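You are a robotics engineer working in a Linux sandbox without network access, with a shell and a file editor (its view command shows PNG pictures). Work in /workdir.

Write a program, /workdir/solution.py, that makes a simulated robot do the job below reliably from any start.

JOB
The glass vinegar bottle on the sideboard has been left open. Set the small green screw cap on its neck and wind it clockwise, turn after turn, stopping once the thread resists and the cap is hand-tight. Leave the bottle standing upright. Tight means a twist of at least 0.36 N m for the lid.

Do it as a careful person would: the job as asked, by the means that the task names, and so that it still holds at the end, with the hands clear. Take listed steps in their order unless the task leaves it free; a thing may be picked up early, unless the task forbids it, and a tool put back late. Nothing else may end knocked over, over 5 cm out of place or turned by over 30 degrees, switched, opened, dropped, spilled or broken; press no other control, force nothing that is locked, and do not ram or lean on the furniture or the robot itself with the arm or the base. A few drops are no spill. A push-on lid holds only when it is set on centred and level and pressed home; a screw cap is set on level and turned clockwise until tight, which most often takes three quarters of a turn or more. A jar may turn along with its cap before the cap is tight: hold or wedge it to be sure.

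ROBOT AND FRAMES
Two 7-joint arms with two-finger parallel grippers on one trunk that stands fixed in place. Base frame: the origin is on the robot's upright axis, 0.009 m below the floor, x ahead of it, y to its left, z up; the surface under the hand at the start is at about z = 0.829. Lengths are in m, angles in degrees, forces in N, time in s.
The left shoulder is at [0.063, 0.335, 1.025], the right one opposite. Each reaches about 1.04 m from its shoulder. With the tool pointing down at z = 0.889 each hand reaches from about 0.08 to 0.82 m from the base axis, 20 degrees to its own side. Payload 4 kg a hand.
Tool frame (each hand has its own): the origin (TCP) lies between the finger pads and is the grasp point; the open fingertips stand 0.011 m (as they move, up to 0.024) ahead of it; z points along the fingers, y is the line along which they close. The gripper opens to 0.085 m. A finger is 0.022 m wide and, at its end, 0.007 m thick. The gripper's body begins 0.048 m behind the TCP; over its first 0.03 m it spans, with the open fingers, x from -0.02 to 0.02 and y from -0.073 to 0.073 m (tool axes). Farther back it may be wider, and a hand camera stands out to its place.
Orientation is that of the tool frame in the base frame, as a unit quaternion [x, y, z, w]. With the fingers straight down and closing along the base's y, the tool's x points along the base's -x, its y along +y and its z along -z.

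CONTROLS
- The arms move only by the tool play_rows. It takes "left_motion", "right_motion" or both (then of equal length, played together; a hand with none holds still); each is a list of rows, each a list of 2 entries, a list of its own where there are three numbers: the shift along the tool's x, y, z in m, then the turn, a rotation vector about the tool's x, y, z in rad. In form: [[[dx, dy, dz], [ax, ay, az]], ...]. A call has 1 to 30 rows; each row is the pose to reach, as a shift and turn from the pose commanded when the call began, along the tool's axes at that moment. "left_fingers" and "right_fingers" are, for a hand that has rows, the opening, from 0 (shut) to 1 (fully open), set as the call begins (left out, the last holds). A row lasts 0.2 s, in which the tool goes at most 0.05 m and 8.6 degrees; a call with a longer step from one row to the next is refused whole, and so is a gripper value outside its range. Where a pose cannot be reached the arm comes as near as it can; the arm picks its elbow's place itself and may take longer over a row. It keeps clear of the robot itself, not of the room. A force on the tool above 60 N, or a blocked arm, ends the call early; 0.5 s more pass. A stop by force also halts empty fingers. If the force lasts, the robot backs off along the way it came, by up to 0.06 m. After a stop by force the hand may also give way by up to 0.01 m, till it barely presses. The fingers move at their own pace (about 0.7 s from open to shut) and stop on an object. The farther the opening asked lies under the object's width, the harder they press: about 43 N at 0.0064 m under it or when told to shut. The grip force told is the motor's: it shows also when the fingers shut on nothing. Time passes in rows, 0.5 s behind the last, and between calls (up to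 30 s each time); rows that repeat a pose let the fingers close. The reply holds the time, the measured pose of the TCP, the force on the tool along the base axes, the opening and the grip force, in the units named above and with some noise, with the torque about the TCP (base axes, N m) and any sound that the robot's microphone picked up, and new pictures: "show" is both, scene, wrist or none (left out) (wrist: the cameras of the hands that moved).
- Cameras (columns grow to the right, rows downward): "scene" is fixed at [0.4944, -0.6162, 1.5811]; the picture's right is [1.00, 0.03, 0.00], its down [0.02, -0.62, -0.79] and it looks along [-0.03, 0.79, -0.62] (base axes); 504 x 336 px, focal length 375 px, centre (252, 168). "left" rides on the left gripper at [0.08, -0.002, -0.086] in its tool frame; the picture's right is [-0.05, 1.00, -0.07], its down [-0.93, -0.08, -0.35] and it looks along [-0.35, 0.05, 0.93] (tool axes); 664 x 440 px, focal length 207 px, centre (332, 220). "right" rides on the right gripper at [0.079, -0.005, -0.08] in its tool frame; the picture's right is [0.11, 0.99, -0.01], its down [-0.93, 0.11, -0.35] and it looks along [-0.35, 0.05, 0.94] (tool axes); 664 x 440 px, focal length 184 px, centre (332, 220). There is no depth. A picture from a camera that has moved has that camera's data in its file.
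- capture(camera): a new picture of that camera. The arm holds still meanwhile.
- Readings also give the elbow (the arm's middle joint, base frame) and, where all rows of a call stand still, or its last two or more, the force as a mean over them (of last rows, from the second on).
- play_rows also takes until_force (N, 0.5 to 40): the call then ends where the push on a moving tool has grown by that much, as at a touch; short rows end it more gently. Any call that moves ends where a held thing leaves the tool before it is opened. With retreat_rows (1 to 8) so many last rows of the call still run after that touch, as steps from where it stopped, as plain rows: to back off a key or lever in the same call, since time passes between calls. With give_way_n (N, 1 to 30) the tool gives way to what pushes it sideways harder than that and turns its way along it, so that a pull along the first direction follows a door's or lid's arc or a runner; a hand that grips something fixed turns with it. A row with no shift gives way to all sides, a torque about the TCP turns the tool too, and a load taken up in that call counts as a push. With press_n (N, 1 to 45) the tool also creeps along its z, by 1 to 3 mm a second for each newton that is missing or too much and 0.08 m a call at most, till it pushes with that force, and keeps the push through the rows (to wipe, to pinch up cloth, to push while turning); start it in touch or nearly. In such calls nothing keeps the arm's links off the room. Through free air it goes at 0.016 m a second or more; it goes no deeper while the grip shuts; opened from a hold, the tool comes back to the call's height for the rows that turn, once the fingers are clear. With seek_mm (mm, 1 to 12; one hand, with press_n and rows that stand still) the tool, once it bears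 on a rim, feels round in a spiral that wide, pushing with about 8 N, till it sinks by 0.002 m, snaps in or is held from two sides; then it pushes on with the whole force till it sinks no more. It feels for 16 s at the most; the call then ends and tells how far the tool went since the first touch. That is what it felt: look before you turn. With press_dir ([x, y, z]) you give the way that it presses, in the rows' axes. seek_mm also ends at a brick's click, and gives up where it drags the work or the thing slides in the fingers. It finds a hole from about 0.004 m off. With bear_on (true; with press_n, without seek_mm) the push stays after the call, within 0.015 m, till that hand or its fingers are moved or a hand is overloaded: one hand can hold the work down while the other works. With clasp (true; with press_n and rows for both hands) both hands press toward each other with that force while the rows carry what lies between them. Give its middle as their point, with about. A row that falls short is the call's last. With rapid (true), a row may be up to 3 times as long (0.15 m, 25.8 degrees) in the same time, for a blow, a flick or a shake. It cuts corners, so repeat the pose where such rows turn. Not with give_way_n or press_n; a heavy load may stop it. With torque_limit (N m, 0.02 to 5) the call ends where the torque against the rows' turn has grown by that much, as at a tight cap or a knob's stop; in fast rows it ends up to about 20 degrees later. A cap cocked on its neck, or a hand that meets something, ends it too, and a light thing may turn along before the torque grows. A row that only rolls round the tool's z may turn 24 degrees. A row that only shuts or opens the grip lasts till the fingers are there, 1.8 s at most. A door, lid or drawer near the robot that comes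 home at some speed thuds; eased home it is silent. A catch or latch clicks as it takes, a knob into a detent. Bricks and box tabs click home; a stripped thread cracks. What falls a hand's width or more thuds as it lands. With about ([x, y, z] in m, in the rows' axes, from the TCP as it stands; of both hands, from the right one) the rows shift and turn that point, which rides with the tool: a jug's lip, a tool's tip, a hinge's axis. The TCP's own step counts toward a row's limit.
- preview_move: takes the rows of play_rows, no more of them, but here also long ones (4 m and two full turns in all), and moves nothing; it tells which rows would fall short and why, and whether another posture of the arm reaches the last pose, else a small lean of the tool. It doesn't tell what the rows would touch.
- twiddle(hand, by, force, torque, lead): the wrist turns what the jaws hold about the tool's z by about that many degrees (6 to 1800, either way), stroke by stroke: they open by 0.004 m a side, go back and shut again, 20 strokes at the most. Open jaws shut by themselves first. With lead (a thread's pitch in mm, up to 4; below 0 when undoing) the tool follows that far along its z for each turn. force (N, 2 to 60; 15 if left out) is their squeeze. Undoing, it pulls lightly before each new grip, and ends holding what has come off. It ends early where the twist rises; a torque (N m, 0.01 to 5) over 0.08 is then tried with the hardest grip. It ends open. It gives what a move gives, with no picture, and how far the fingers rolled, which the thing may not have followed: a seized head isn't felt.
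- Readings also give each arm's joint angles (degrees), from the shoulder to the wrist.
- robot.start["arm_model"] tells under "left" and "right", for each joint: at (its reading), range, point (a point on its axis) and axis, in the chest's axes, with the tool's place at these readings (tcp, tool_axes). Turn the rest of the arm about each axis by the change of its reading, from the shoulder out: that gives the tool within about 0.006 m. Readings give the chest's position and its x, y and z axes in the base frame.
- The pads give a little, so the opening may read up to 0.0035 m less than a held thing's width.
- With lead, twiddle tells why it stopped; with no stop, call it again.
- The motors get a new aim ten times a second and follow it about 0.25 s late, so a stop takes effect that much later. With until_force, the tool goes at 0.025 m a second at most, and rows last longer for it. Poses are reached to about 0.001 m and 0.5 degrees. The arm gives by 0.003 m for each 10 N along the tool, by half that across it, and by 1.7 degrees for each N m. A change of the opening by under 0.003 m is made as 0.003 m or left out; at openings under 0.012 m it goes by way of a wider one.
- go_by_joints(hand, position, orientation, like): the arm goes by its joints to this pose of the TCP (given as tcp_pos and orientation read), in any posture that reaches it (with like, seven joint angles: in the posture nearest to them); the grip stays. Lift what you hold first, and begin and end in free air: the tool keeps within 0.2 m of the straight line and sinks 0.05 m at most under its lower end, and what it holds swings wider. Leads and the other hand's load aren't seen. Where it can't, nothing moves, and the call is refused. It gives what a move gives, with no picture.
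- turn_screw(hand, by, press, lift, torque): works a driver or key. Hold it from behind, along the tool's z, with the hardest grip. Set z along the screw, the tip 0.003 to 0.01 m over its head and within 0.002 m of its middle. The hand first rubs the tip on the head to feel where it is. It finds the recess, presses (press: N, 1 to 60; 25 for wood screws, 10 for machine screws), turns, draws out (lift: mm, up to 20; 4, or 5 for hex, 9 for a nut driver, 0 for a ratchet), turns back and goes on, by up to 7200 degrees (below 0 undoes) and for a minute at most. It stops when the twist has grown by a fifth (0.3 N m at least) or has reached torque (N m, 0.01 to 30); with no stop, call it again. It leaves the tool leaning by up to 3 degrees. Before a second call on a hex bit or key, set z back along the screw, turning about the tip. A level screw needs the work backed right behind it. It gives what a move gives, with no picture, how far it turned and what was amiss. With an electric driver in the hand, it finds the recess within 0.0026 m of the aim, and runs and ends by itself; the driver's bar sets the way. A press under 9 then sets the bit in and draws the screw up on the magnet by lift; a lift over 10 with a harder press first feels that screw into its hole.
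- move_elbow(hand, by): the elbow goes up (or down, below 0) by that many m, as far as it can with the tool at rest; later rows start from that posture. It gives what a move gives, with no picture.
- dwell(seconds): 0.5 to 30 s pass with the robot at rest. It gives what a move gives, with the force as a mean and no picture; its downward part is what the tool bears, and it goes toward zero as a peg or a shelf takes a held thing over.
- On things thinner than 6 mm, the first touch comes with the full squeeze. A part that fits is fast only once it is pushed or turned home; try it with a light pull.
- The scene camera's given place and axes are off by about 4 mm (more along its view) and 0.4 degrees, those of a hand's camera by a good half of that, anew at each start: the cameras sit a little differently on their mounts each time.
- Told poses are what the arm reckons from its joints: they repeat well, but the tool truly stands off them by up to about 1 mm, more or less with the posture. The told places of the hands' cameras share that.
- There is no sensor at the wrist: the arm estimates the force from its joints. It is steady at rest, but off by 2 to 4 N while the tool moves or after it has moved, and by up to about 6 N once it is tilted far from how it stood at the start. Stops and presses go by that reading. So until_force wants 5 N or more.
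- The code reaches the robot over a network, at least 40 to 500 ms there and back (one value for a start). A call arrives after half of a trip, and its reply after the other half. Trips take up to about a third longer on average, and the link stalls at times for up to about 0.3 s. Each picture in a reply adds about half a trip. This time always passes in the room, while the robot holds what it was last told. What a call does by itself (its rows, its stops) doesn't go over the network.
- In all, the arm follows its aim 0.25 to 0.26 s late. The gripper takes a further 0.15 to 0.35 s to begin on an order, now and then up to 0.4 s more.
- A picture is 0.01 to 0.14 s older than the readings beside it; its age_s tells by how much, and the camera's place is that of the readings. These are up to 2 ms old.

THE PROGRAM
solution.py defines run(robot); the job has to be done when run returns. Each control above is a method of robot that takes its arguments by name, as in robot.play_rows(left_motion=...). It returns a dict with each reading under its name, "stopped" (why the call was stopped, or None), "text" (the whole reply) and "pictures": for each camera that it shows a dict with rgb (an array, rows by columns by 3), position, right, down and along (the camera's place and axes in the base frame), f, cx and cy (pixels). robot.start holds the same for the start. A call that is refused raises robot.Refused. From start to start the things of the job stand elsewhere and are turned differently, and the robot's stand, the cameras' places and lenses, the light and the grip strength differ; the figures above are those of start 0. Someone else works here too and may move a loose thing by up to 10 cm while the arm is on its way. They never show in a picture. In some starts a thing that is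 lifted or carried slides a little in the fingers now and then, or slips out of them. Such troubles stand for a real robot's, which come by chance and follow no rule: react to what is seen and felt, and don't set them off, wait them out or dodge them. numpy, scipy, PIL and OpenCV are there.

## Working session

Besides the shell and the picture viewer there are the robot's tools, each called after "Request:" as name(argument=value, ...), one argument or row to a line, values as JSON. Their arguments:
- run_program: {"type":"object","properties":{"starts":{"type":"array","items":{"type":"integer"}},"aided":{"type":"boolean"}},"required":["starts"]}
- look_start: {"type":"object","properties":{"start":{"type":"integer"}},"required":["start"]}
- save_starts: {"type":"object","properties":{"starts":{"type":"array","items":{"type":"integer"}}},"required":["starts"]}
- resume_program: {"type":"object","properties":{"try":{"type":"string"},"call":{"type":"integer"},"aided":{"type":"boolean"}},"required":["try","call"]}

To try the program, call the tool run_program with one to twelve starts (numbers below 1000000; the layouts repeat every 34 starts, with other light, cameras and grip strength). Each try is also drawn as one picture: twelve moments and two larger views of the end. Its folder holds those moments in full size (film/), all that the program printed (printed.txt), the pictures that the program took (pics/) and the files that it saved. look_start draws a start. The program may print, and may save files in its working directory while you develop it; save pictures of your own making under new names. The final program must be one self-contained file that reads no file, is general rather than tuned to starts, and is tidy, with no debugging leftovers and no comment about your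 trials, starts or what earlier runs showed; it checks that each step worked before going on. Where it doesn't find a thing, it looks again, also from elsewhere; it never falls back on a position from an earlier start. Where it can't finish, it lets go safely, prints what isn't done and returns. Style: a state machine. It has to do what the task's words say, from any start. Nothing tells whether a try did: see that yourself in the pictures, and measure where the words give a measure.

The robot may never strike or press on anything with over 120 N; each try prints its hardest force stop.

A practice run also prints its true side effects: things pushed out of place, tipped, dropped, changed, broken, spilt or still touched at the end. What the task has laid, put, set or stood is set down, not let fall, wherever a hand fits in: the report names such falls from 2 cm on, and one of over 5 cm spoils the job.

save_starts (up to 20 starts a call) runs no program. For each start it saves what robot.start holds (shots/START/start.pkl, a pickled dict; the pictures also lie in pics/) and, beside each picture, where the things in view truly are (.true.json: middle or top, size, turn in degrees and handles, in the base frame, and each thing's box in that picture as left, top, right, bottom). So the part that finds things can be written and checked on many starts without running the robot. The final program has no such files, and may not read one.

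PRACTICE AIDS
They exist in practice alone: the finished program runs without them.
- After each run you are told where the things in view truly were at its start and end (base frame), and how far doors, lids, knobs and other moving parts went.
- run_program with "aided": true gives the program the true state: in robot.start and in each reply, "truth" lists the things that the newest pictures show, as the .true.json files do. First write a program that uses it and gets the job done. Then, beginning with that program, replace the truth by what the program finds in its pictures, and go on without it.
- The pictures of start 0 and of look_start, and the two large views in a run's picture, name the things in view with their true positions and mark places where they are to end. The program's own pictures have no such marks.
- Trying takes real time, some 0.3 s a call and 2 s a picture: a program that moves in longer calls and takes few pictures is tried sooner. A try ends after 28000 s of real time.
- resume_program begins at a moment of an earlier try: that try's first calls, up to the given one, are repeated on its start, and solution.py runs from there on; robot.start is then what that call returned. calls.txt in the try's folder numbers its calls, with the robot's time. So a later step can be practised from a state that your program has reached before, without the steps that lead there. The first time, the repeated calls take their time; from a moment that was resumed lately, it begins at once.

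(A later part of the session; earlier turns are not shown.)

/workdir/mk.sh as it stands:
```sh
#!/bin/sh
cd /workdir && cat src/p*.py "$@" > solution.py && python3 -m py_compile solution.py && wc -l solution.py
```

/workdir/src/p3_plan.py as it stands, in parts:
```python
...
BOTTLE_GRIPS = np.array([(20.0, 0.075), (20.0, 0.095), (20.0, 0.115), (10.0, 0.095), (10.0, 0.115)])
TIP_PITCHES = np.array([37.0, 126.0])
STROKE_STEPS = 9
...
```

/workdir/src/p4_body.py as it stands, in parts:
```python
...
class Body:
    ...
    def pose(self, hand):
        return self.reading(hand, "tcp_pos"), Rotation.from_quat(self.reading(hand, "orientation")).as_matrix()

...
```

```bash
            return "the sideboard with the cap on it"
        for kind in BYSTANDERS:
            foot, score = locate(kind.score, views, self.top.spots(0.025, 0.01))
            if score > kind.least:
                self.bystanders[kind] = foot
        spots = self.top.spots(0.025, 0.005)
        bare = locate(open_bottle_score, views, spots)
        capped = locate(capped_bottle_score, views, spots) if self.capped else (None, 0.0)
        if max(bare[1], capped[1]) < BOTTLE_SEEN:
            return "the upright vinegar bottle"
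        self.capped = capped[1] > bare[1]
        self.bottle = capped[0] if self.capped else bare[0]
        if not self.capped:
            cap, score = find_cap(views, [self.height])
            if score < CAP_SEEN or self.top.outside(cap) > 0.01:
                return "the cap"
            self.cap = np.r_[cap[:2], self.height]
        return None

    def find_top(self, views):
        """Find the top, whose height the cap gives away, and the box on it."""
        cap, score = find_cap(views, np.arange(*TOP_HEIGHTS, 0.004))
        if score < CAP_SEEN or len(showing_cap(views, cap)) < 2:
            return False
        foot = fit_cap(showing_cap(views, cap), cap, ANY_WAY)[0] - CAP_HEIGHT / 2 * UP
        top, score = find_slab(views, foot, TOP_SIZE, reach=1.3, turn_step=1, dark=1.0)
        if score < TOP_SEEN:
            return False
        box, score = find_slab(views, top.centre + BOX_HEIGHT * UP, BOX_SIZE, reach=0.8, turn_step=2, dark=0.0)
        self.top, self.cap, self.box = top, foot, box if score > BOX_SEEN else None
        return True

    def touch(self, height):
        """Take over the top's height as it was felt."""
        self.top, self.touched = self.top._replace(centre=np.r_[self.top.centre[:2], height]), True
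        self.cap, self.bottle = np.r_[self.cap[:2], height], np.r_[self.bottle[:2], height]

    def follow_bottle(self, views):
        """Find the bottle anew near its place, and tell whether it has been moved."""
        spots = self.top.spots(0.02, 0.003)
        spots = spots[length(spots - self.bottle) < 0.15]
        foot, score = locate(capped_bottle_score if self.capped else open_bottle_score, views, spots)
        if score < BOTTLE_SEEN:
            raise Setback(f"the {'capped' if self.capped else 'open'} bottle is not to be seen where it stood")
        moved, self.bottle = length(foot - self.bottle) > MOVED, foot
        return moved

    def follow_cap(self, view):
        """Find the lying cap anew in a close view, and tell whether it lies otherwise than was thought."""
        cap, score = find_cap([view], [self.height])
        if score < CAP_SEEN or length(cap - self.cap) > 0.15:
            raise Setback("the cap is not to be seen where it lay")
        cap, axis, misfit = cap_lie(view, cap, self.height)
        moved = length((cap - self.cap)[:2]) > MOVED
        if misfit > CAP_MISFIT and not moved:
            raise Setback("what lies there is not shaped like the cap")
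        turned = abs(axis[2] - self.cap_axis[2]) > 0.5 or length(np.cross(axis, self.cap_axis)) > 0.2
        self.cap, self.cap_axis = np.r_[cap[:2], self.height], axis
        return moved or turned
E
cat > src/p6_job.py <<'E'


# ---------------------------------------------------------------- the job

MOST_SETBACKS, MOST_PLANS = 8, 40
LEAST_SINK, MOST_SINK = 0.007, 0.0155
SPIRAL_PITCH = 0.0008
THREAD_LEAD = 0.0032
LEAST_TURN, MOST_TURN = 135.0, 900.0
AIMED_TWIST, ENOUGH_TWIST = 0.62, 0.46  # N m, both well over the 0.36 that counts as tight
TWIST_PER_DEGREE = 0.03
ARM_GIVE = 1.7  # degrees per N m


class State(Enum):
    SURVEY = auto()
    PLAN = auto()
    MOVE_BOTTLE = auto()
    MOVE_CAP = auto()
    PICK_CAP = auto()
    HOLD_BOTTLE = auto()
    SEAT_CAP = auto()
    WIND = auto()
    UNSEAT_CAP = auto()
    LET_GO = auto()
    RETURN_BOTTLE = auto()
    CHECK = auto()
    CLEAR_HANDS = auto()
    PUT_CAP_BACK = auto()
    REST = auto()
    DONE = auto()


def spiral():
    """Level offsets, a millimetre apart, that wind outward from nought."""
    sweep = np.sqrt(np.arange(1, 161) * 4 * np.pi * 0.001 / SPIRAL_PITCH)
    return SPIRAL_PITCH * sweep[:, None] / (2 * np.pi) * level(np.degrees(sweep))


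class Job:
    """The state machine: each state is a method that does its step, checks it and names the next state."""

    def __init__(self, robot):
        self.body = Body(robot)
        self.scene = Scene(self.body.chains)
        self.first_views = {camera: [self.body.view(camera, picture)]
                            for camera, picture in robot.start["pictures"].items()}
        self.work = self.shift = None
        self.bottle_grip = None  # the grip of the hand that is round the bottle
        self.cap_grip = None  # the grip of the hand that is round the cap
        self.cap_in_hand = None  # the middle of a carried cap, in the tool frame
        self.home, self.home_turn = None, 0.0  # where a shifted bottle belongs, and the turn back
        self.turned, self.twist = 0.0, 0.0
        self.surveys = self.plans = self.setbacks = 0
        self.checked = False

    def run(self):
        state = State.SURVEY
        while state is not State.DONE:
            try:
                state = getattr(self, state.name.lower())()
            except Setback as setback:
                print(f"{state.name}: {setback}")
                self.setbacks += 1
                state = State.CLEAR_HANDS if self.setbacks <= MOST_SETBACKS + 3 else State.DONE
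        self.report()

    def report(self):
        if not self.scene.capped:
            print("Not done: the cap is not on the bottle.")
        elif not self.tight:
            print("Not done: the cap is on the bottle, but not wound tight.")
        else:
            print(f"The cap is wound on by {self.turned:.0f} degrees, to a twist of {self.twist:.2f} N m.")
            if not self.checked:
                print("Not done: the capped bottle has not been seen standing upright at the end.")
        if self.home is not None:
            print("Not done: the bottle is not back in its place.")

    @property
    def tight(self):
        return self.scene.capped and self.twist > ENOUGH_TWIST

    @property
    def exhausted(self):
        return self.setbacks > MOST_SETBACKS or self.plans > MOST_PLANS

    # ---- getting about and looking

    def travel(self, hand, goal, work_pose=None):
        posts = [] if self.scene.bottle is None else bottle_posts(self.scene.bottle)
        self.body.travel(hand, goal, self.scene.room(), posts, work_pose)

    def park(self, hand):
        if self.scene.top:
            self.travel(hand, rest_pose(hand))

    def look_round(self):
        """Views from high up near the trunk, from other places each time; they also calibrate the cameras."""
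        body, views = self.body, self.first_views.pop("scene", None) or [self.body.look("scene")]
        for hand in HANDS:
            body.set_fingers(hand, FULL_OPENING)
            own = self.first_views.pop(hand, [])
            for pose in (survey_pose(hand, self.surveys), rest_pose(hand)):
                body.swing(hand, body.chains[hand].joints_for(*pose))
                own.append(body.look(hand))
            body.calibrate(hand, own)
            views += own
        self.surveys += 1
        return views

    def look_over(self, place):
        hand, pose = plan_viewpoint(self.scene.room(), place)
        self.park(OTHER[hand])
        self.travel(hand, pose)
        return self.body.look(hand)

    # ---- handling the bottle

    def holds_bottle(self):
        return abs(self.body.reading(self.bottle_grip.hand, "width") - 2 * BOTTLE_RADIUS) < 0.008

    def take_bottle(self, grip):
        """Grip the bottle; tell False, without touching it, if it has been moved."""
        body, scene, hand = self.body, self.scene, grip.hand
        body.set_fingers(hand, FULL_OPENING)
        self.travel(hand, lookout_pose(scene.bottle, grip), bottle_pose(scene.bottle, *grip[1:]))
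        views = [body.look(hand)]
        if scene.follow_bottle(views):
            return False
        body.glide(hand, backed(bottle_pose(scene.bottle, *grip[1:]), STAND_OFF))
        views.append(body.look(hand))
        if scene.follow_bottle(views):
            return False
        self.bottle_grip = grip
        body.glide(hand, bottle_pose(scene.bottle, *grip[1:]), step=0.01, tolerance=0.0015)
        body.set_fingers(hand, 0.0)
        if not self.holds_bottle():
            raise Setback("the fingers did not close on the bottle")
        return True

    def leave_bottle(self):
        """Stand the bottle on the top if it is lifted, open the fingers and draw back."""
        body, scene, (hand, *_, height) = self.body, self.scene, self.bottle_grip
        if self.holds_bottle():
            tcp, axes = body.aims[hand]
            scene.bottle = np.r_[tcp[:2], scene.height]
            body.play(hand, straight((tcp, axes), (scene.bottle + height * UP, axes), 0.002))
        if body.set_fingers(hand, FULL_OPENING) < FULL_OPENING - 0.006:
            raise Setback("the fingers round the bottle did not open")
        body.glide(hand, backed((scene.bottle + height * UP, body.aims[hand][1]), STAND_OFF), step=0.012)
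        self.bottle_grip = None

    def carry_bottle(self, shift):
        """Move the bottle close over the top; tell False, without touching it, if it has been moved."""
        body, hand = self.body, shift.take.hand
        self.park(OTHER[hand])
        if not self.take_bottle(shift.take):
            return False
        if self.home is None:
            self.home = self.scene.bottle
        goal = bottle_pose(np.r_[shift.target[:2], self.scene.height + 0.01], *shift.leave[1:])
        body.glide(hand, shifted(body.aims[hand], 0.01 * UP), step=0.004, tolerance=0.008)
        body.glide(hand, goal, step=0.01, tolerance=0.008)
        self.home_turn += shift.take.heading - shift.leave.heading
        self.leave_bottle()
        return True

    # ---- handling the cap

    def holds_cap(self):
        return CAP_HEIGHT - 0.005 < self.body.reading(self.cap_grip.hand, "width") < 2 * CAP_RADIUS + 0.006

    def shut_on_cap(self):
        self.body.set_fingers(self.cap_grip.hand, 0.0)
        if not self.holds_cap():
            raise Setback("the fingers did not close on the cap")

    def see_cap(self, view, guess, shifts):
        """The middle of the upright cap between the fingers, which has shifted from the guess in two given ways."""
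        spots = guess + lattice(np.zeros(3), (0.004, 0.03, 0), 0.002)[:, :2] @ shifts
        start, score = peak(lambda centres: cap_score([view], centres), spots, (0.008, 0.008, 0), 0.002)
        start = guess + np.linalg.solve(np.c_[shifts.T, start - view.origin], start - guess)[:2] @ shifts
        cap, _, misfit = fit_cap([view], start, shifts)
        if score < CAP_SEEN or misfit > CAP_MISFIT:
            raise Setback("the cap is not to be seen upright between the fingers")
        return cap

    def take_cap(self, grip):
        """Pick the cap off the top; tell False, without touching it, if it lies otherwise than was thought."""
        body, scene, (hand, heading, pitch, _) = self.body, self.scene, grip
        self.park(OTHER[hand])
        body.set_fingers(hand, CAP_OPENING)
        pose = cap_pose(scene.cap, heading, pitch)
        self.travel(hand, shifted(backed(pose, 0.05), 0.04 * UP), pose)
        views = [body.look(hand)]
        if scene.follow_cap(views[-1]):
            return False
        body.glide(hand, shifted(cap_pose(scene.cap, heading, pitch), 0.034 * UP))
        views.append(body.look(hand))
        if scene.follow_cap(views[-1]):
            return False
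        self.cap_grip = grip
        if not scene.touched:
            felt = body.touch_down(hand, shifted(cap_pose(scene.cap, heading, pitch), 0.005 * UP))
            scene.touch(felt - pad_depth(CAP_OPENING, pitch))
            scene.follow_cap(views[-1])
        body.glide(hand, cap_pose(scene.cap, heading, pitch), step=0.006, tolerance=0.0015)
        self.shut_on_cap()
        tcp, axes = body.pose(hand)
        self.cap_in_hand = (cap_middle(scene.cap, scene.cap_axis) - tcp) @ axes * (1, 0, 1)
        body.glide(hand, shifted(body.aims[hand], 0.04 * UP))
        if not self.holds_cap():
            raise Setback("the cap did not come up with the hand")
        return True

    def set_cap_down(self, foot, grip, axis=UP):
        """Carry the cap to a foot on the top, lower it till it rests with its axis as given, and let go."""
        body, hand, axes = self.body, grip.hand, attitude(grip.heading, grip.pitch)
        tcp = cap_middle(foot, axis) - axes @ self.cap_in_hand
        tcp[2] = max(tcp[2], foot[2] + pad_depth(2 * CAP_RADIUS, grip.pitch))
        self.travel(hand, (tcp + 0.04 * UP, attitude(grip.heading, self.cap_grip.pitch)), (tcp, axes))
        body.glide(hand, (tcp + 0.03 * UP, axes))
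        felt = body.touch_down(hand, (tcp + 0.004 * UP, axes))
        body.play(hand, [(np.r_[tcp[:2], felt], axes)])
        self.leave_cap()

    def leave_cap(self):
        """Open the fingers round the cap and raise them clear of it."""
        body, hand = self.body, self.cap_grip.hand
        if body.set_fingers(hand, CAP_OPENING) < CAP_OPENING - 0.006:
            raise Setback("the fingers round the cap did not open")
        self.cap_grip = self.cap_in_hand = None
        body.glide(hand, shifted(body.pose(hand), 0.045 * UP), step=0.01)

    def neck_pose(self, rise, back=0.0, heading=None):
        """The winding hand's pose that has the cap this far above and short of the bottle's mouth."""
        heading = self.work.stroke[0] if heading is None else heading
        foot = self.scene.bottle + (BOTTLE_HEIGHT + rise) * UP - back * level(heading)
        return cap_pose(foot, heading, self.work.pick.pitch)

    def bottle_twist(self, count):
        """The twist on the bottle, up to a constant, by how far the holding arm gives to it."""
        headings = []
        for _ in range(count):
            self.body.call("dwell", seconds=0.5)
            headings.append(tool_heading(self.body.pose(self.bottle_grip.hand)[1]))
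        return -np.mean(headings) / ARM_GIVE

    def stroke(self, first, last):
        """Turn the cap from one heading to another, or until it is tight; tell the twist after each step."""
        body, scene, (hand, _, pitch, _) = self.body, self.scene, self.cap_grip
        body.set_fingers(hand, CAP_OPENING)
        body.glide(hand, cap_pose(scene.cap, first, pitch), step=0.01, tolerance=0.0015)
        slack = self.bottle_twist(3)
        self.shut_on_cap()
        heading, twists = first, [0.0]
        while abs(heading - last) > 1 and twists[-1] < AIMED_TWIST:
            most = np.clip((AIMED_TWIST + 0.05 - twists[-1]) / TWIST_PER_DEGREE, 3, 15)
            step = np.clip(heading - last, -most, most)
            heading, self.turned = heading - step, self.turned + step
            scene.cap = scene.cap - (self.turned < 360) * THREAD_LEAD * step / 360 * UP
            body.feel(hand, straight(body.aims[hand], cap_pose(scene.cap - 0.002 * UP, heading, pitch)))
            if not self.holds_bottle() or not self.holds_cap():
                raise Setback("a hand has lost its hold")
            twists.append(self.bottle_twist(2) - slack)
        return twists

    # ---- the states

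    def survey(self):
        """Find the sideboard and all that is on it, first from afar and then from above."""
        if self.exhausted:
            return State.REST
        scene = self.scene
        for hand in sorted(HANDS, key=lambda hand: -self.body.pose(hand)[0][2]):
            self.park(hand)
        views = self.look_round()
        missing = scene.read(views)
        if scene.top:
            places = [place for place in (scene.cap, scene.bottle) if place is not None]
            if missing:
                places += [scene.top.centre + along * level(scene.top.heading) for along in (0.35, 0.0, -0.35)]
            missing = scene.read(views + [self.look_over(place) for place in places])
        if missing:
            raise Setback(f"{missing} is not in sight")
        return State.PLAN

    def plan(self):
        """Choose hands and grips, or else what has to be moved first."""
        scene, room, carried = self.scene, self.scene.room(), self.cap_in_hand is not None
        self.plans += 1
        if self.exhausted:
            return State.CLEAR_HANDS
        if self.tight:
            return State.RETURN_BOTTLE
        lying = None if carried or scene.capped else scene.cap
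        if lying is not None and scene.cap_axis[2] < 0.5:
            return State.MOVE_CAP
        self.work = plan_work(room, scene.bottle, lying, self.cap_grip)
        if carried:
            return State.HOLD_BOTTLE if self.work.room > LEAST_ROOM else State.PUT_CAP_BACK
        if self.work.room < FAIR_ROOM:
            self.shift = plan_better_place(room, scene.bottle, lying)
            if self.shift and self.shift.room > max(self.work.room, -LEAST_ROOM) + LEAST_ROOM:
                return State.MOVE_BOTTLE
        if self.work.room > -LEAST_ROOM:
            return State.HOLD_BOTTLE if scene.capped else State.PICK_CAP
        if scene.capped:
            raise Setback("the hands have no room at the bottle")
        return State.MOVE_CAP

    def move_bottle(self):
        """Stand the bottle where both hands can work at it."""
        self.carry_bottle(self.shift)
        return State.PLAN

    def move_cap(self):
        """Tip over a cap that does not lie open end down, or fetch it from where it is hard to get at."""
        scene = self.scene
        move = plan_cap_move(scene.room(), scene.cap, scene.cap_axis, scene.bottle)
        if move.room < -LEAST_ROOM or scene.cap_axis[2] > 0.5 and length(move.target - move.source) < 0.03:
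            raise Setback("the hands have no room to bring the cap to the bottle")
        if self.take_cap(move.take):
            axis = attitude(*move.leave[1:3]) @ attitude(*move.take[1:3]).T @ scene.cap_axis
            scene.cap, scene.cap_axis = np.r_[move.target[:2], scene.height], axis
            self.set_cap_down(scene.cap, move.leave, axis)
        return State.PLAN

    def pick_cap(self):
        return State.HOLD_BOTTLE if self.take_cap(self.work.pick) else State.PLAN

    def hold_bottle(self):
        """Bring the winding hand near, and grip the bottle with the other."""
        scene, work = self.scene, self.work
        self.park(work.hold.hand)
        self.travel(work.pick.hand, plan_wait(scene.room(), work, scene.bottle),
                    self.neck_pose(-LEAST_SINK, heading=np.mean(work.stroke)))
        if not self.take_bottle(work.hold):
            return State.PLAN
        if not scene.capped:
            return State.SEAT_CAP
        self.body.set_fingers(work.pick.hand, CAP_OPENING)
        self.body.glide(work.pick.hand, self.neck_pose(0.015))
        scene.cap = scene.bottle + (CAPPED_HEIGHT - CAP_HEIGHT / 2) * UP
        return State.WIND

    def seat_cap(self):
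        """Feel for the bottle's mouth, slip the cap level over it, and let go once it sits."""
        body, scene, hand = self.body, self.scene, self.cap_grip.hand
        body.glide(hand, self.neck_pose(0.018, back=0.06))
        view = body.look(hand)
        tcp, axes = view.hand_pose
        self.cap_in_hand = (self.see_cap(view, tcp + axes @ self.cap_in_hand, axes.T[1:]) - tcp) @ axes
        foot, score = locate(collar_score, [view], scene.bottle[None])
        mouth = (foot if score > COLLAR_SEEN and length(foot - scene.bottle) < 0.007 else scene.bottle) + BOTTLE_HEIGHT * UP

        axes = body.aims[hand][1]
        off_centre = cap_middle(mouth) - axes @ self.cap_in_hand - 0.0045 * level(self.work.stroke[0])
        body.glide(hand, (off_centre + 0.014 * UP, axes), step=0.01, tolerance=0.001)
        rim = body.touch_down(hand, (off_centre + 0.005 * UP, axes))
        view = body.look(hand)
        tcp = view.hand_pose[0]
        guess = np.r_[(tcp + axes @ self.cap_in_hand)[:2], cap_middle(mouth)[2] + tcp[2] - rim]
        cap = self.see_cap(view, guess, level(self.work.stroke[0] + np.array([90, 0])))
        self.cap_in_hand = (cap - tcp) @ axes

        on_rim = (np.r_[(tcp + mouth - cap)[:2], rim], axes)
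        body.glide(hand, shifted(on_rim, 0.003 * UP), step=0.003, tolerance=0.0008)
        pressed = shifted(on_rim, -0.004 * UP)
        for offsets in (np.zeros((2, 3)), *np.split(spiral(), 20)):
            if body.feel(hand, [shifted(pressed, offset) for offset in offsets]) < rim - 0.002:
                break
        else:
            raise Setback("the cap does not slip over the neck")
        home = (np.r_[body.pose(hand)[0][:2], rim - 0.018], axes)
        sunk = rim - body.feel(hand, straight(body.aims[hand], home, 0.003) + [home])
        if not LEAST_SINK < sunk < MOST_SINK:
            raise Setback(f"the cap sank by {1000 * sunk:.0f} mm and does not sit on the neck")
        tcp = body.pose(hand)[0]
        body.play(hand, [(tcp, axes)])
        scene.cap, scene.capped = tcp + axes @ self.cap_in_hand - CAP_HEIGHT / 2 * UP, True
        self.cap_in_hand, self.turned, self.twist = None, 0.0, 0.0
        body.set_fingers(hand, CAP_OPENING)
        return State.WIND

    def wind(self):
        """Wind the cap clockwise, stroke after stroke, until the thread resists."""
        scene, self.cap_grip = self.scene, self.work.pick
        cap = self.see_cap(self.body.look(self.cap_grip.hand), cap_middle(scene.cap), SIDEWAYS)
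        if length((cap - scene.bottle)[:2]) > MOVED:
            raise Setback("the cap is not on the neck")
        scene.cap = cap - CAP_HEIGHT / 2 * UP
        while self.turned < MOST_TURN:
            twists = self.stroke(*self.work.stroke)
            if twists[-1] > AIMED_TWIST or min(twists[-4:]) > ENOUGH_TWIST:
                if self.turned < LEAST_TURN:
                    break
                self.twist = twists[-1]
                return State.LET_GO
        print(f"WIND: the thread {'jams' if self.turned < LEAST_TURN else 'does not take hold'}")
        self.setbacks += 1
        return State.CLEAR_HANDS if self.exhausted else State.UNSEAT_CAP

    def unseat_cap(self):
        """Wind back a cap that jams or does not take hold, and lift it off to set it on anew."""
        body, hand = self.body, self.cap_grip.hand
        end = self.turned - min(self.turned, 360.0) - 30.0
        while self.turned > end:
            self.stroke(*self.work.stroke[::-1])
        tcp, axes = seated = body.pose(hand)
        if body.feel(hand, straight(seated, shifted(seated, 0.008 * UP), 0.002)) < tcp[2] + 0.0065:
            body.play(hand, [seated] * 2)
            raise Setback("the cap does not come off the neck")
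        self.cap_in_hand, self.scene.capped = (cap_middle(self.scene.cap) - tcp) @ axes, False
        body.glide(hand, shifted(seated, 0.035 * UP), step=0.005)
        return State.SEAT_CAP

    def let_go(self):
        """Take the hand off the cap, then the other off the bottle."""
        winder = self.cap_grip.hand
        self.leave_cap()
        self.park(winder)
        self.leave_bottle()
        return State.RETURN_BOTTLE

    def return_bottle(self):
        """Put a shifted bottle back where it stood, turned as it was."""
        if self.home is not None:
            shift = plan_shift(self.scene.room(), self.scene.bottle, self.home, turn=self.home_turn)
            if shift.room > -LEAST_ROOM:
                if not self.carry_bottle(shift):
                    return State.PLAN
                self.home, self.home_turn = None, 0.0
        return State.CHECK

    def check(self):
        """See, with the hands off it, that the bottle stands upright with the cap on top."""
        view = self.look_over(self.scene.bottle)
        self.rest()
        self.scene.follow_bottle([view] + [self.body.look(hand) for hand in HANDS])
        self.checked = True
        return State.DONE

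    def clear_hands(self):
        """After a setback, get the hands off the things; a carried cap stays in the fingers."""
        body = self.body
        if self.cap_in_hand is not None and self.holds_cap():
            body.glide(self.cap_grip.hand, shifted(body.pose(self.cap_grip.hand), 0.035 * UP), step=0.005)
        elif self.cap_grip:
            if self.cap_in_hand is not None:
                self.scene.cap = np.r_[body.pose(self.cap_grip.hand)[0][:2], self.scene.height]
            self.leave_cap()
        if self.bottle_grip:
            self.leave_bottle()
        return State.PUT_CAP_BACK if self.cap_grip else State.SURVEY

    def put_cap_back(self):
        """Lay a carried cap on a free spot, so that the hands can start afresh."""
        scene = self.scene
        self.park(OTHER[self.cap_grip.hand])
        scene.cap, heading = plan_cap_rest(scene.room(), self.cap_grip, scene.cap, scene.bottle)
        self.set_cap_down(scene.cap, self.cap_grip._replace(heading=heading), scene.cap_axis)
        return State.SURVEY

    def rest(self):
        """Park both hands, the higher one first."""
        for hand in sorted(HANDS, key=lambda hand: -self.body.pose(hand)[0][2]):
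            self.park(hand)
        return State.DONE


def run(robot):
    Job(robot).run()
E
python3 - <<'E'
def sub(path, old, new, count=1):
    s=open(path).read(); assert old in s, (path, old); open(path,'w').write(s.replace(old,new,count))
sub('src/p6_job.py','''        for hand in sorted(HANDS, key=lambda hand: -self.body.pose(hand)[0][2]):
            self.park(hand)
        views = self.look_round()''','''        self.rest()
        views = self.look_round()''')
sub('src/p3_plan.py','''def plan_tipping_place(''','''def plan_cap_rest(room, grip, near, bottle_foot):
    """A free foot near a given one, and the heading, for laying down a cap that is carried in this grip."""
    spots = room.top.spots(0.08, 0.03)
    spots = spots[np.argsort(length(spots - near))[:120], None]
    rooms = room.leeway(grip.hand, *cap_pose(spots, HEADINGS, grip.pitch), CAP_OPENING, bottle_posts(bottle_foot))
    value = merit(rooms) - 0.02 * length(spots - near) - 3e-5 * np.abs(HEADINGS - grip.heading)
    spot, heading = np.unravel_index(value.argmax(), value.shape)
    return spots[spot, 0], HEADINGS[heading]


def plan_tipping_place(''')
sub('src/p4_body.py','''def rest_pose(hand):
    side = 1.0 if hand == "left" else -1.0
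    return np.array([0.45, 0.34 * side, 1.25]), attitude(8.0 * side, 45.0)
''','''def rest_pose(hand, aside=0.34, outward=8.0, pitch=45.0):
    """A pose high up near the trunk that looks ahead and down."""
    side = 1.0 if hand == "left" else -1.0
    return np.array([0.45, aside * side, 1.25]), attitude(outward * side, pitch)


def survey_pose(hand, count):
    return rest_pose(hand, *SURVEY_STANCES[count % len(SURVEY_STANCES)])
''')
sub('src/p4_body.py','''PADS_SEEN = 0.5
''','''PADS_SEEN = 0.5
SURVEY_STANCES = ((0.143, -8.0, 45.0), (0.1, -25.0, 52.0), (0.27, 30.0, 52.0))
''')
sub('dev/hooks.py',"{'collar':'bottle','capped_bottle':'bottle'}","{'collar':'bottle','capped_bottle':'bottle','open_bottle':'bottle'}")
sub('dev/hooks.py',"'right joints','truth')","'right joints','truth','head pan')")
sub('dev/hooks.py',"""_wrap('plan',lambda r,s:str(r)+' '+_w(s.work),Job)
_wrap('twist_readings',lambda r,s,n:_r(r,2),Job)""","""_wrap('plan',lambda r,s:str(r)+' '+_w(s.work),Job)
_wrap('stroke',lambda r,s,*a:'%s turned %.0f'%(_r(r,2),s.turned),Job)
_wrap('camera_error',lambda r,*a:'%s %.2f'%(_r(1000*r[0]),r[1]))
_wrap('cap_lie',lambda r,*a:'%s axis %s misfit %.2f err %s'%(_r(r[0],4),_r(r[1],2),1000*r[2],_err('cap',r[0],1)))
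_wrap('plan_cap_move',lambda r,*a:_sh(r))
_wrap('touch_down',lambda r,s,h,p:'%.4f (%.1f under)'%(r,1000*(p[0][2]-r)),Body)
_wrap('touch',lambda r,s,h:'err %.1f'%(1000*(h-_T['bottle']['foot_top_z'][0])),Scene)""")
sub('dev/hooks.py',"""    try: r=_call(s,control,**k)
    finally""","""    try: r=_call(s,control,**k)
    except Setback as e: _log('   REFUSED',e); raise
    finally""")
E
./mk.sh dev/hooks.py && cd dev && cat > t_tip.py <<'E'
from lib import *
for s in range(34):
    t=time.time(); R,P,st=trueroom(s); h,p,hd=plan_tipping_place(R,P['bottle'])
    rooms=[R.leeway(h,*cap_pose(p,hd,q),CAP_OPENING,bottle_posts(P['bottle'])) for q in np.linspace(*TIP_PITCHES,3)]
    J=[R.chains[h].joints_for(*cap_pose(p,hd,q))[4:].round().astype(int).tolist() for q in TIP_PITCHES]
    print(s,h[0],p[:2].round(2),hd,(1000*np.array(rooms)).round(),J,'%.0fs'%(time.time()-t))
E
python3 t_tip.py
```

```text
1593 solution.py
0 l [ 0.55 -0.1 ] 50.0 [32. 35. 37.] [[48, 96, -118], [-35, 82, -67]] 1s
1 r [ 0.63 -0.06] -55.0 [37. 35. 37.] [[52, 79, -125], [-32, 91, -60]] 0s
2 r [ 0.68 -0.05] -55.0 [37. 26.  1.] [[52, 83, -117], [-34, 108, -72]] 0s
3 l [0.7  0.13] -105.0 [24. 35. 29.] [[-49, 95, 115], [34, 89, 69]] 0s
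4 l [0.64 0.53] 90.0 [25. 24. 23.] [[-121, -68, 50], [-29, 95, -53]] 0s
5 r [ 0.62 -0.03] -50.0 [37. 35. 31.] [[53, 77, -126], [-32, 91, -59]] 0s
6 r [ 0.51 -0.14] -45.0 [37. 35. 36.] [[-117, -62, 31], [-28, 79, -39]] 1s
7 l [ 0.5  -0.14] 45.0 [32. 35. 37.] [[47, 95, -120], [-35, 79, -65]] 1s
8 r [ 0.55 -0.2 ] -45.0 [37. 35. 37.] [[-109, -58, 32], [-25, 87, -38]] 1s
9 r [ 0.35 -0.31] -105.0 [10.  9.  8.] [[-149, -75, 17], [-53, 44, -24]] 0s
10 r [ 0.62 -0.  ] -50.0 [37. 35. 32.] [[52, 81, -122], [-32, 93, -62]] 0s
11 l [0.58 0.47] -55.0 [37. 35. 37.] [[119, -64, -39], [28, 84, 45]] 0s
12 r [ 0.53 -0.45] 30.0 [ 37.   2. -17.] [[84, -51, -14], [18, 91, 28]] 0s
13 l [0.7  0.14] -105.0 [25. 35. 33.] [[-49, 95, 115], [34, 88, 69]] 0s
14 l [0.68 0.08] -105.0 [37. 35. 18.] [[-51, 87, 118], [33, 95, 67]] 0s
15 r [0.64 0.  ] -50.0 [37. 35. 10.] [[52, 82, -119], [-33, 101, -67]] 0s
16 l [0.49 0.57] -45.0 [37. 35. 32.] [[123, -67, -36], [30, 77, 43]] 0s
17 r [ 0.66 -0.13] -60.0 [37. 35. 35.] [[53, 77, -126], [-32, 91, -59]] 0s
18 r [ 0.62 -0.09] -45.0 [37. 35. 31.] [[-119, -66, 48], [-29, 98, -52]] 1s
19 l [ 0.44 -0.14] 45.0 [31. 35. 32.] [[45, 94, -127], [-38, 70, -61]] 1s
20 r [ 0.63 -0.04] -55.0 [37. 35. 34.] [[51, 82, -123], [-33, 90, -61]] 0s
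21 l [0.68 0.11] -110.0 [26. 35. 28.] [[-48, 97, 116], [35, 85, 68]] 0s
22 r [ 0.61 -0.14] -50.0 [37. 35. 34.] [[-119, -66, 44], [-29, 90, -49]] 1s
23 l [ 0.47 -0.12] 50.0 [31. 35. 37.] [[45, 97, -126], [-38, 69, -63]] 1s
24 r [ 0.64 -0.06] -55.0 [37. 35. 36.] [[52, 80, -124], [-32, 92, -61]] 0s
25 l [ 0.51 -0.09] 50.0 [37. 35. 37.] [[46, 93, -125], [-36, 75, -62]] 1s
26 l [0.69 0.21] -90.0 [37. 35. 31.] [[-52, 80, 123], [32, 93, 62]] 0s
27 l [0.55 0.4 ] -30.0 [37. 35. 31.] [[74, -50, -11], [16, 96, 26]] 0s
28 l [0.68 0.13] -100.0 [37. 35. 32.] [[-51, 83, 121], [33, 93, 64]] 0s
29 l [0.56 0.53] -50.0 [37. 35. 32.] [[121, -67, -41], [29, 83, 46]] 0s
30 r [ 0.67 -0.06] -65.0 [32. 35. 33.] [[49, 94, -117], [-34, 87, -67]] 0s
31 l [0.68 0.13] -100.0 [37. 35. 35.] [[-51, 84, 122], [33, 92, 64]] 0s
32 l [0.66 0.06] -110.0 [37. 35. 33.] [[-49, 89, 120], [34, 88, 65]] 0s
33 r [ 0.33 -0.29] -90.0 [37. 33. 33.] [[-146, -70, 15], [-44, 49, -24]] 0s
```

```bash
cd /workdir && sed -i 's/TIP_PITCHES = np.array(\[37.0, 126.0\])/TIP_PITCHES = np.array([30.0, 122.0])/' src/p3_plan.py && ./mk.sh dev/hooks.py
```

```text
1593 solution.py
```

Request:
run_program(
  starts=[102,104,106],
  aided=true,
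)

```text
start 102: the program ran to its end; ended at 489 s after 236 calls; force stops 0; side effects: none; picture: runs/020_start102/film.png
truly, at the start (base frame, m): condiment bottle middle [0.708, 0.193, 0.946], turned 53.0 degrees; lid middle [0.608, 0.289, 1.039], turned 95.0 degrees; small spray bottle trigger middle [0.521, 0.447, 1.01], turned to -0.0 degrees (shut 0.0, open 20.0); cereal bowl middle [0.432, 0.165, 0.863], turned 131.0 degrees; small spray bottle middle [0.515, 0.417, 0.942], turned -100.0 degrees; water bottle middle [0.608, 0.289, 0.936], turned 95.0 degrees; lid middle [0.539, -0.19, 0.838], turned 90.0 degrees
truly, at the end (base frame, m): condiment bottle middle [0.708, 0.193, 0.946], turned 52.0 degrees; lid middle [0.608, 0.289, 1.039], turned 95.0 degrees; small spray bottle middle [0.515, 0.417, 0.942], turned -100.0 degrees; water bottle middle [0.608, 0.289, 0.936], turned 95.0 degrees; box lid middle [0.535, -0.547, 0.936], turned -48.0 degrees; cereal bowl middle [0.432, 0.165, 0.863], turned 131.0 degrees; shoe box middle [0.535, -0.547, 0.89], turned -48.0 degrees
truly, parts that move: small spray bottle trigger turns from 0 (shut) to 20 (open) degrees: -0 at the start, -0 to -0 on the way, -0 at the end
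SEAT_CAP: the cap is not to be seen upright between the fingers
SEAT_CAP: the cap is not to be seen upright between the fingers
HOLD_BOTTLE: the left arm stopped (left hand): the held thing left the tool; the commanded pose is now the measured one
MOVE_CAP: the hands have no room to bring the cap to the bottle
MOVE_CAP: the hands have no room to bring the cap to the bottle
MOVE_CAP: the hands have no room to bring the cap to the bottle
MOVE_CAP: the hands have no room to bring the cap to the bottle
MOVE_CAP: the hands have no room to bring the cap to the bottle
MOVE_CAP: the hands have no room to bring the cap to the bottle
Not done: the cap is not on the bottle.

start 104: the program ran to its end; ended at 317 s after 186 calls; force stops 0; side effects: none; picture: runs/020_start104/film.png
truly, at the start (base frame, m): condiment bottle middle [0.863, -0.021, 0.93], turned 95.0 degrees; box lid middle [0.579, -0.313, 0.921], turned -160.0 degrees; shoe box middle [0.579, -0.313, 0.874], turned -160.0 degrees
truly, at the end (base frame, m): condiment bottle middle [0.862, -0.02, 0.93], turned 90.0 degrees; box lid middle [0.579, -0.313, 0.921], turned -160.0 degrees; shoe box middle [0.579, -0.313, 0.874], turned -160.0 degrees
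truly, parts that move: top sideboard drawer slides from 0 (shut) to 308 (open) mm: 0 at the start, 0 to 0 on the way, 0 at the end; small spray bottle trigger turns from 0 (shut) to 20 (open) degrees: -0 at the start, -0 to -0 on the way, -0 at the end
The cap is wound on by 294 degrees, to a twist of 0.71 N m.

start 106: the program ran to its end; ended at 270 s after 137 calls; force stops 2, the hardest at 84 N; side effects: none; picture: runs/020_start106/film.png
truly, at the start (base frame, m): condiment bottle middle [0.497, 0.58, 0.934], turned 166.0 degrees; box lid middle [0.504, 0.2, 0.924], turned -64.0 degrees; shoe box middle [0.504, 0.2, 0.878], turned -64.0 degrees; lid middle [0.508, 0.496, 0.826], turned 91.0 degrees
truly, at the end (base frame, m): condiment bottle middle [0.497, 0.579, 0.934], turned 166.0 degrees; box lid middle [0.504, 0.2, 0.924], turned -64.0 degrees; shoe box middle [0.504, 0.2, 0.878], turned -64.0 degrees; lid middle [0.427, 0.495, 0.826], turned 106.0 degrees
truly, parts that move: top sideboard drawer slides from 0 (shut) to 308 (open) mm: 0 at the start, 0 to 0 on the way, 0 at the end
SEAT_CAP: the cap is not to be seen upright between the fingers
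SURVEY: the right arm stopped in row 7 (left hand): the force on the tool passed its limit at 75 N (the readings are from after the stop) (hand on the other arm); the commanded pose is now the measured one
SURVEY: the left arm fell short by 20 mm
SURVEY: the right arm stopped in row 7 (left hand): the force on the tool passed its limit at 84 N (the readings are from after the stop) (hand on the other arm); the commanded pose is now the measured one
SURVEY: the left arm fell short by 21 mm
SURVEY: there is no free way for the right arm
SURVEY: the right arm stopped in row 21 (left hand): the arm was blocked (hand on the other arm); the commanded pose is now the measured one
SURVEY: the left arm fell short
SURVEY: the left arm fell short
REST: the left arm fell short
REST: the left arm fell short
REST: the left arm fell short
Not done: the cap is not on the bottle.
```

```bash
cd /workdir && cat > dev/lg <<'E'
#!/bin/sh
# lg run from-pattern count
awk -v p="$2" -v n="${3:-30}" -v k="${4:-1}" '$0~p{c++} c>=k&&n-->0' /workdir/runs/$1/log.txt | sed -e "s/, /,/g" -e "s/_fingers//" -e 's/; the commanded pose.*//' | cut -c1-175
E
chmod +x dev/lg; dev/lg 020_start106 'STATE plan' 75 | grep -v fit_cap; grep -h -B4 'PRINT SEAT' runs/020_start10[26]/log.txt | cut -c1-150;  grep -h camera_error runs/020*/log.txt | head -8
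```

```text
STATE plan #16
  cpu 0.0
  > plan State.PICK_CAP room 17 pick L55/55/0 hold R60/20/95 stroke 55..10
STATE pick_cap #16
  #17 t47 L 1 {'left': 0.59} [0.3787,0.5595,1.1387] hd 9.8 p 44.6 w 50.4 F [2.0,-1.0,5.0] elb 8 sp 67 [-60,-12,2,117,-44,53,72]
  #18 t54 L 0  [0.4546,0.4251,1.0288] hd 55.0 p 55.1 w 50.4 F [1.5,0.8,2.1] elb 7 sp 104 [6,4,-4,117,-138,-51,90]
  #19 t56 L 0  [0.4889,0.4748,0.9271] hd 55.3 p 54.9 w 50.4 F [1.1,0.2,3.2] elb 8 sp 74 [-1,18,-1,123,-118,-33,73]
  #20 snap06_left_pick_cap.pkl [0.508,0.496,0.826] tilt 0 yaw 91.0
  > find_cap n1 [0.5089,0.4964,0.8288] score 0.59 err [0.9,0.4,2.8]
  > cap_lie [0.5085,0.4965,0.8288] axis [0.0,0.0,1.0] misfit 0.16 err [0.5,0.5,2.8]
  #21 t57 L 4  [0.5071,0.4944,0.8798] hd 54.7 p 55.0 w 50.4 F [1.0,1.0,4.3] elb 5 sp 71 [0,26,4,124,-105,-26,61]
  #22 snap07_left_pick_cap.pkl [0.508,0.496,0.826] tilt 0 yaw 91.0
  > find_cap n1 [0.5087,0.4961,0.8288] score 0.59 err [0.7,0.1,2.8]
  > cap_lie [0.5087,0.4966,0.8288] axis [0.0,0.0,1.0] misfit 0.11 err [0.7,0.6,2.8]
  #23 t60 L 8  [0.5085,0.494,0.8477] hd 54.6 p 55.0 w 50.4 F [1.9,1.0,2.6] elb 14 sp 64 [2,31,7,125,-93,-23,47]
  #24 t61 L 2  [0.5077,0.4946,0.845] hd 54.6 p 55.0 w 50.4 F [1.7,1.3,2.8] elb 16 sp 63 [2,31,8,125,-92,-23,45]
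  #25 t62 L 2  [0.5084,0.4944,0.8422] hd 54.7 p 55.0 w 50.4 F [1.7,1.8,2.5] elb 16 sp 63 [2,32,8,125,-90,-23,44]
  #26 t63 L 2  [0.5084,0.4944,0.8407] hd 54.7 p 54.8 w 50.4 F [1.9,0.1,6.2] elb 16 sp 62 [2,32,8,125,-89,-23,42]
  #27 t64 L 2  [0.5086,0.4943,0.8405] hd 54.8 p 54.8 w 50.9 F [0.2,0.0,11.2] elb 16 sp 63 [2,32,8,125,-89,-23,42]
  #28 t65 L 3  [0.508,0.4944,0.8427] hd 54.7 p 55.0 w 50.4 F [1.1,0.6,2.3] elb 15 sp 63 [2,31,8,125,-90,-22,44]
  > touch_down 0.8405 (10.7 under)
  > touch err 0.7
  > find_cap n1 [0.5087,0.496,0.8267] score 0.59 err [0.7,-0.0,0.7]
  > cap_lie [0.5086,0.4964,0.8267] axis [0.0,0.0,1.0] misfit 0.09 err [0.6,0.4,0.7]
  #29 t66 L 2  [0.5081,0.4944,0.8437] hd 54.8 p 54.9 w 50.4 F [1.2,0.6,2.5] elb 15 sp 62 [2,31,8,125,-91,-23,44]
  #30 t67 L 1 {'left': 0.0} [0.5081,0.4944,0.8437] hd 54.7 p 55.0 w 31.7 F [1.3,0.6,2.8] elb 15 sp 63 [2,31,8,125,-91,-23,44]
  #31 t69 L 4  [0.5077,0.4947,0.8839] hd 54.8 p 54.9 w 31.7 F [1.7,0.8,2.6] elb 4 sp 72 [0,25,4,123,-106,-26,62]
  cpu 0.7
STATE hold_bottle #31
  #32 t72 L 0  [0.4729,0.4453,1.0061] hd 54.9 p 54.8 w 31.7 F [1.9,1.2,3.1] elb 8 sp 100 [2,8,-4,118,-134,-45,89]
   REFUSED go_by_joints was refused: it found no way there; nothing moved
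  #34 t78 L 30  [0.6175,0.2541,1.2828] hd -1.8 p 15.6 w 31.7 F [2.0,-0.8,5.5] elb 4 sp 115 [4,-5,-1,110,-73,4,47]
  #35 t83 L 22  [0.449,0.3416,1.2503] hd 7.8 p 45.0 w 31.7 F [2.2,-1.2,3.0] elb 78 sp 23 [-28,-20,-18,100,-8,54,3]
  #36 t87 L 0  [0.4731,0.546,1.1971] hd 55.0 p 54.7 w 31.7 F [2.1,1.0,2.0] elb 5 sp 85 [-17,1,-4,88,25,65,-48]
  #37 t87 R 1 {'right': 1.0} [0.4496,-0.34,1.2498] hd -8.0 p 44.8 w 85.2 F [-0.8,1.2,0.8] elb 3 sp 23 [6,-19,0,101,12,55,-17]
  #38 t95 R 0  [0.4089,0.4287,1.1272] hd 59.8 p 19.8 w 85.2 F [-0.7,1.2,-1.3] elb 18 sp 143 [65,38,-5,76,111,11,-111]
  #39 t97 R 0  [0.4291,0.4635,1.0711] hd 59.8 p 19.8 w 85.2 F [-0.3,1.7,-1.1] elb 19 sp 122 [65,46,-5,70,126,12,-126] like [67,46,0,70,130,9,-133]
  #40 t98 R 0  [0.4599,0.5151,1.0149] hd 59.7 p 20.2 w 85.2 F [-1.3,0.1,-2.5] elb 12 sp 74 [66,58,-3,55,113,8,-114] like [67,58,0,55,119,7,-121]
  #41 snap08_right_hold_bottle.pkl [0.474,0.546,1.18] tilt 0 yaw 91.0
  > locate open_bottle_score n1 [0.4964,0.5801,0.8177] score 0.50 err [-0.6,0.1,0.7]
  #42 t100 R 5  [0.4595,0.5148,0.941] hd 60.2 p 19.9 w 85.2 F [0.0,-0.3,-1.3] elb 67 sp 82 [58,66,-22,57,138,20,-122]
  #43 snap09_right_hold_bottle.pkl [0.474,0.546,1.18] tilt 0 yaw 91.0
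  > locate open_bottle_score n2 [0.4963,0.5798,0.8177] score 0.52 err [-0.7,-0.2,0.7]
  #44 t104 R 9  [0.4959,0.5804,0.913] hd 60.3 p 19.7 w 85.2 F [-1.4,1.1,-0.5] elb 29 sp 8 [63,81,-18,24,76,12,-60]
  #45 t105 R 1 {'right': 0.0} [0.4963,0.5801,0.9133] hd 60.3 p 19.6 w 63.6 F [-1.5,-0.7,0.1] elb 29 sp 9 [63,81,-18,24,76,11,-61]
  cpu 1.0
STATE seat_cap #45
  #46 t107 L 7  [0.4605,0.5284,1.0954] hd 54.9 p 55.1 w 31.7 F [1.7,0.4,3.1] elb 5 sp 115 [-16,1,-5,107,31,50,-60]
  #47 snap10_left_seat_cap.pkl [0.461,0.529,1.078] tilt 0 yaw 91.0
  cpu 0.1
PRINT SEAT_CAP: the cap is not to be seen upright between the fingers
STATE clear_hands #47
  #48 t110 L 9  [0.4601,0.5279,1.1305] hd 54.9 p 55.1 w 31.7 F [1.8,0.1,3.4] elb 5 sp 104 [-16,-1,-5,102,29,56,-56]
  #49 t111 R 1  [0.4963,0.5801,0.9133] hd 60.3 p 19.6 w 63.6 F [-1.7,-0.5,0.1] elb 29 sp 9 [63,81,-18,24,76,11,-61]
  #50 t112 R 1 {'right': 1.0} [0.4963,0.5801,0.9134] hd 60.3 p 19.6 w 85.2 F [-0.7,0.2,-0.2] elb 29 sp 9 [63,81,-18,24,76,11,-61]
  #51 t114 R 8  [0.4582,0.5151,0.941] hd 60.3 p 19.9 w 85.2 F [-1.4,0.5,-2.3] elb 144 sp 83 [87,72,54,59,43,-19,-90]
  cpu 0.0
STATE put_cap_back #51
  #52 t119 R 0  [0.4087,0.4281,1.1283] hd 60.2 p 20.3 w 85.2 F [0.0,0.1,-1.4] elb 18 sp 142 [65,38,-5,75,108,10,-108] like [68,38,0,76,114,8,-116]
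  #40 t91 L 8  [0.6502, 0.1793, 1.1064] hd 15.1 p 54.9 w 31.3 F [-1.1, 0.2, -0.8] elb 53 sp 107 [46, 23, 32, 80, 9, 51, -38]
  #41 snap10_left_seat_cap.pkl [0.653, 0.181, 1.088] tilt 0 yaw 150.0
  > fit_cap n1 [0.6527, 0.1793, 1.0883] misfit 0.39 err [-0.3, -1.7, 0.3]
  cpu 0.1
PRINT SEAT_CAP: the cap is not to be seen upright between the fingers
--
  #92 t185 L 8  [0.6485, 0.1775, 1.1074] hd 14.7 p 54.9 w 31.3 F [-0.8, 0.4, -0.9] elb 58 sp 106 [48, 23, 34, 80, 8, 51, -37]
  #93 snap22_left_seat_cap.pkl [0.65, 0.179, 1.094] tilt 2 yaw 145.0
  > fit_cap n1 [0.6493, 0.1768, 1.0918] misfit 0.40 err [-0.7, -2.2, -2.2]
  cpu 0.1
PRINT SEAT_CAP: the cap is not to be seen upright between the fingers
--
  #46 t107 L 7  [0.4605, 0.5284, 1.0954] hd 54.9 p 55.1 w 31.7 F [1.7, 0.4, 3.1] elb 5 sp 115 [-16, 1, -5, 107, 31, 50, -60]
  #47 snap10_left_seat_cap.pkl [0.461, 0.529, 1.078] tilt 0 yaw 91.0
  > fit_cap n1 [0.454, 0.5251, 1.0903] misfit inf err [-7.0, -3.9, 12.3]
  cpu 0.1
PRINT SEAT_CAP: the cap is not to be seen upright between the fingers
  > camera_error [-1.1, 1.1, -0.1] 0.78
  > camera_error [1.8, 1.9, -1.2] 0.82
  > camera_error [0.0, -0.3, 0.0] 0.74
  > camera_error [0.1, -0.4, -0.1] 0.84
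  > camera_error [-0.3, 0.1, 0.8] 0.78
  > camera_error [-0.0, 0.1, 0.0] 0.76
  > camera_error [0.5, -0.1, -0.5] 0.76
  > camera_error [-0.1, -0.0, 0.5] 0.86
```

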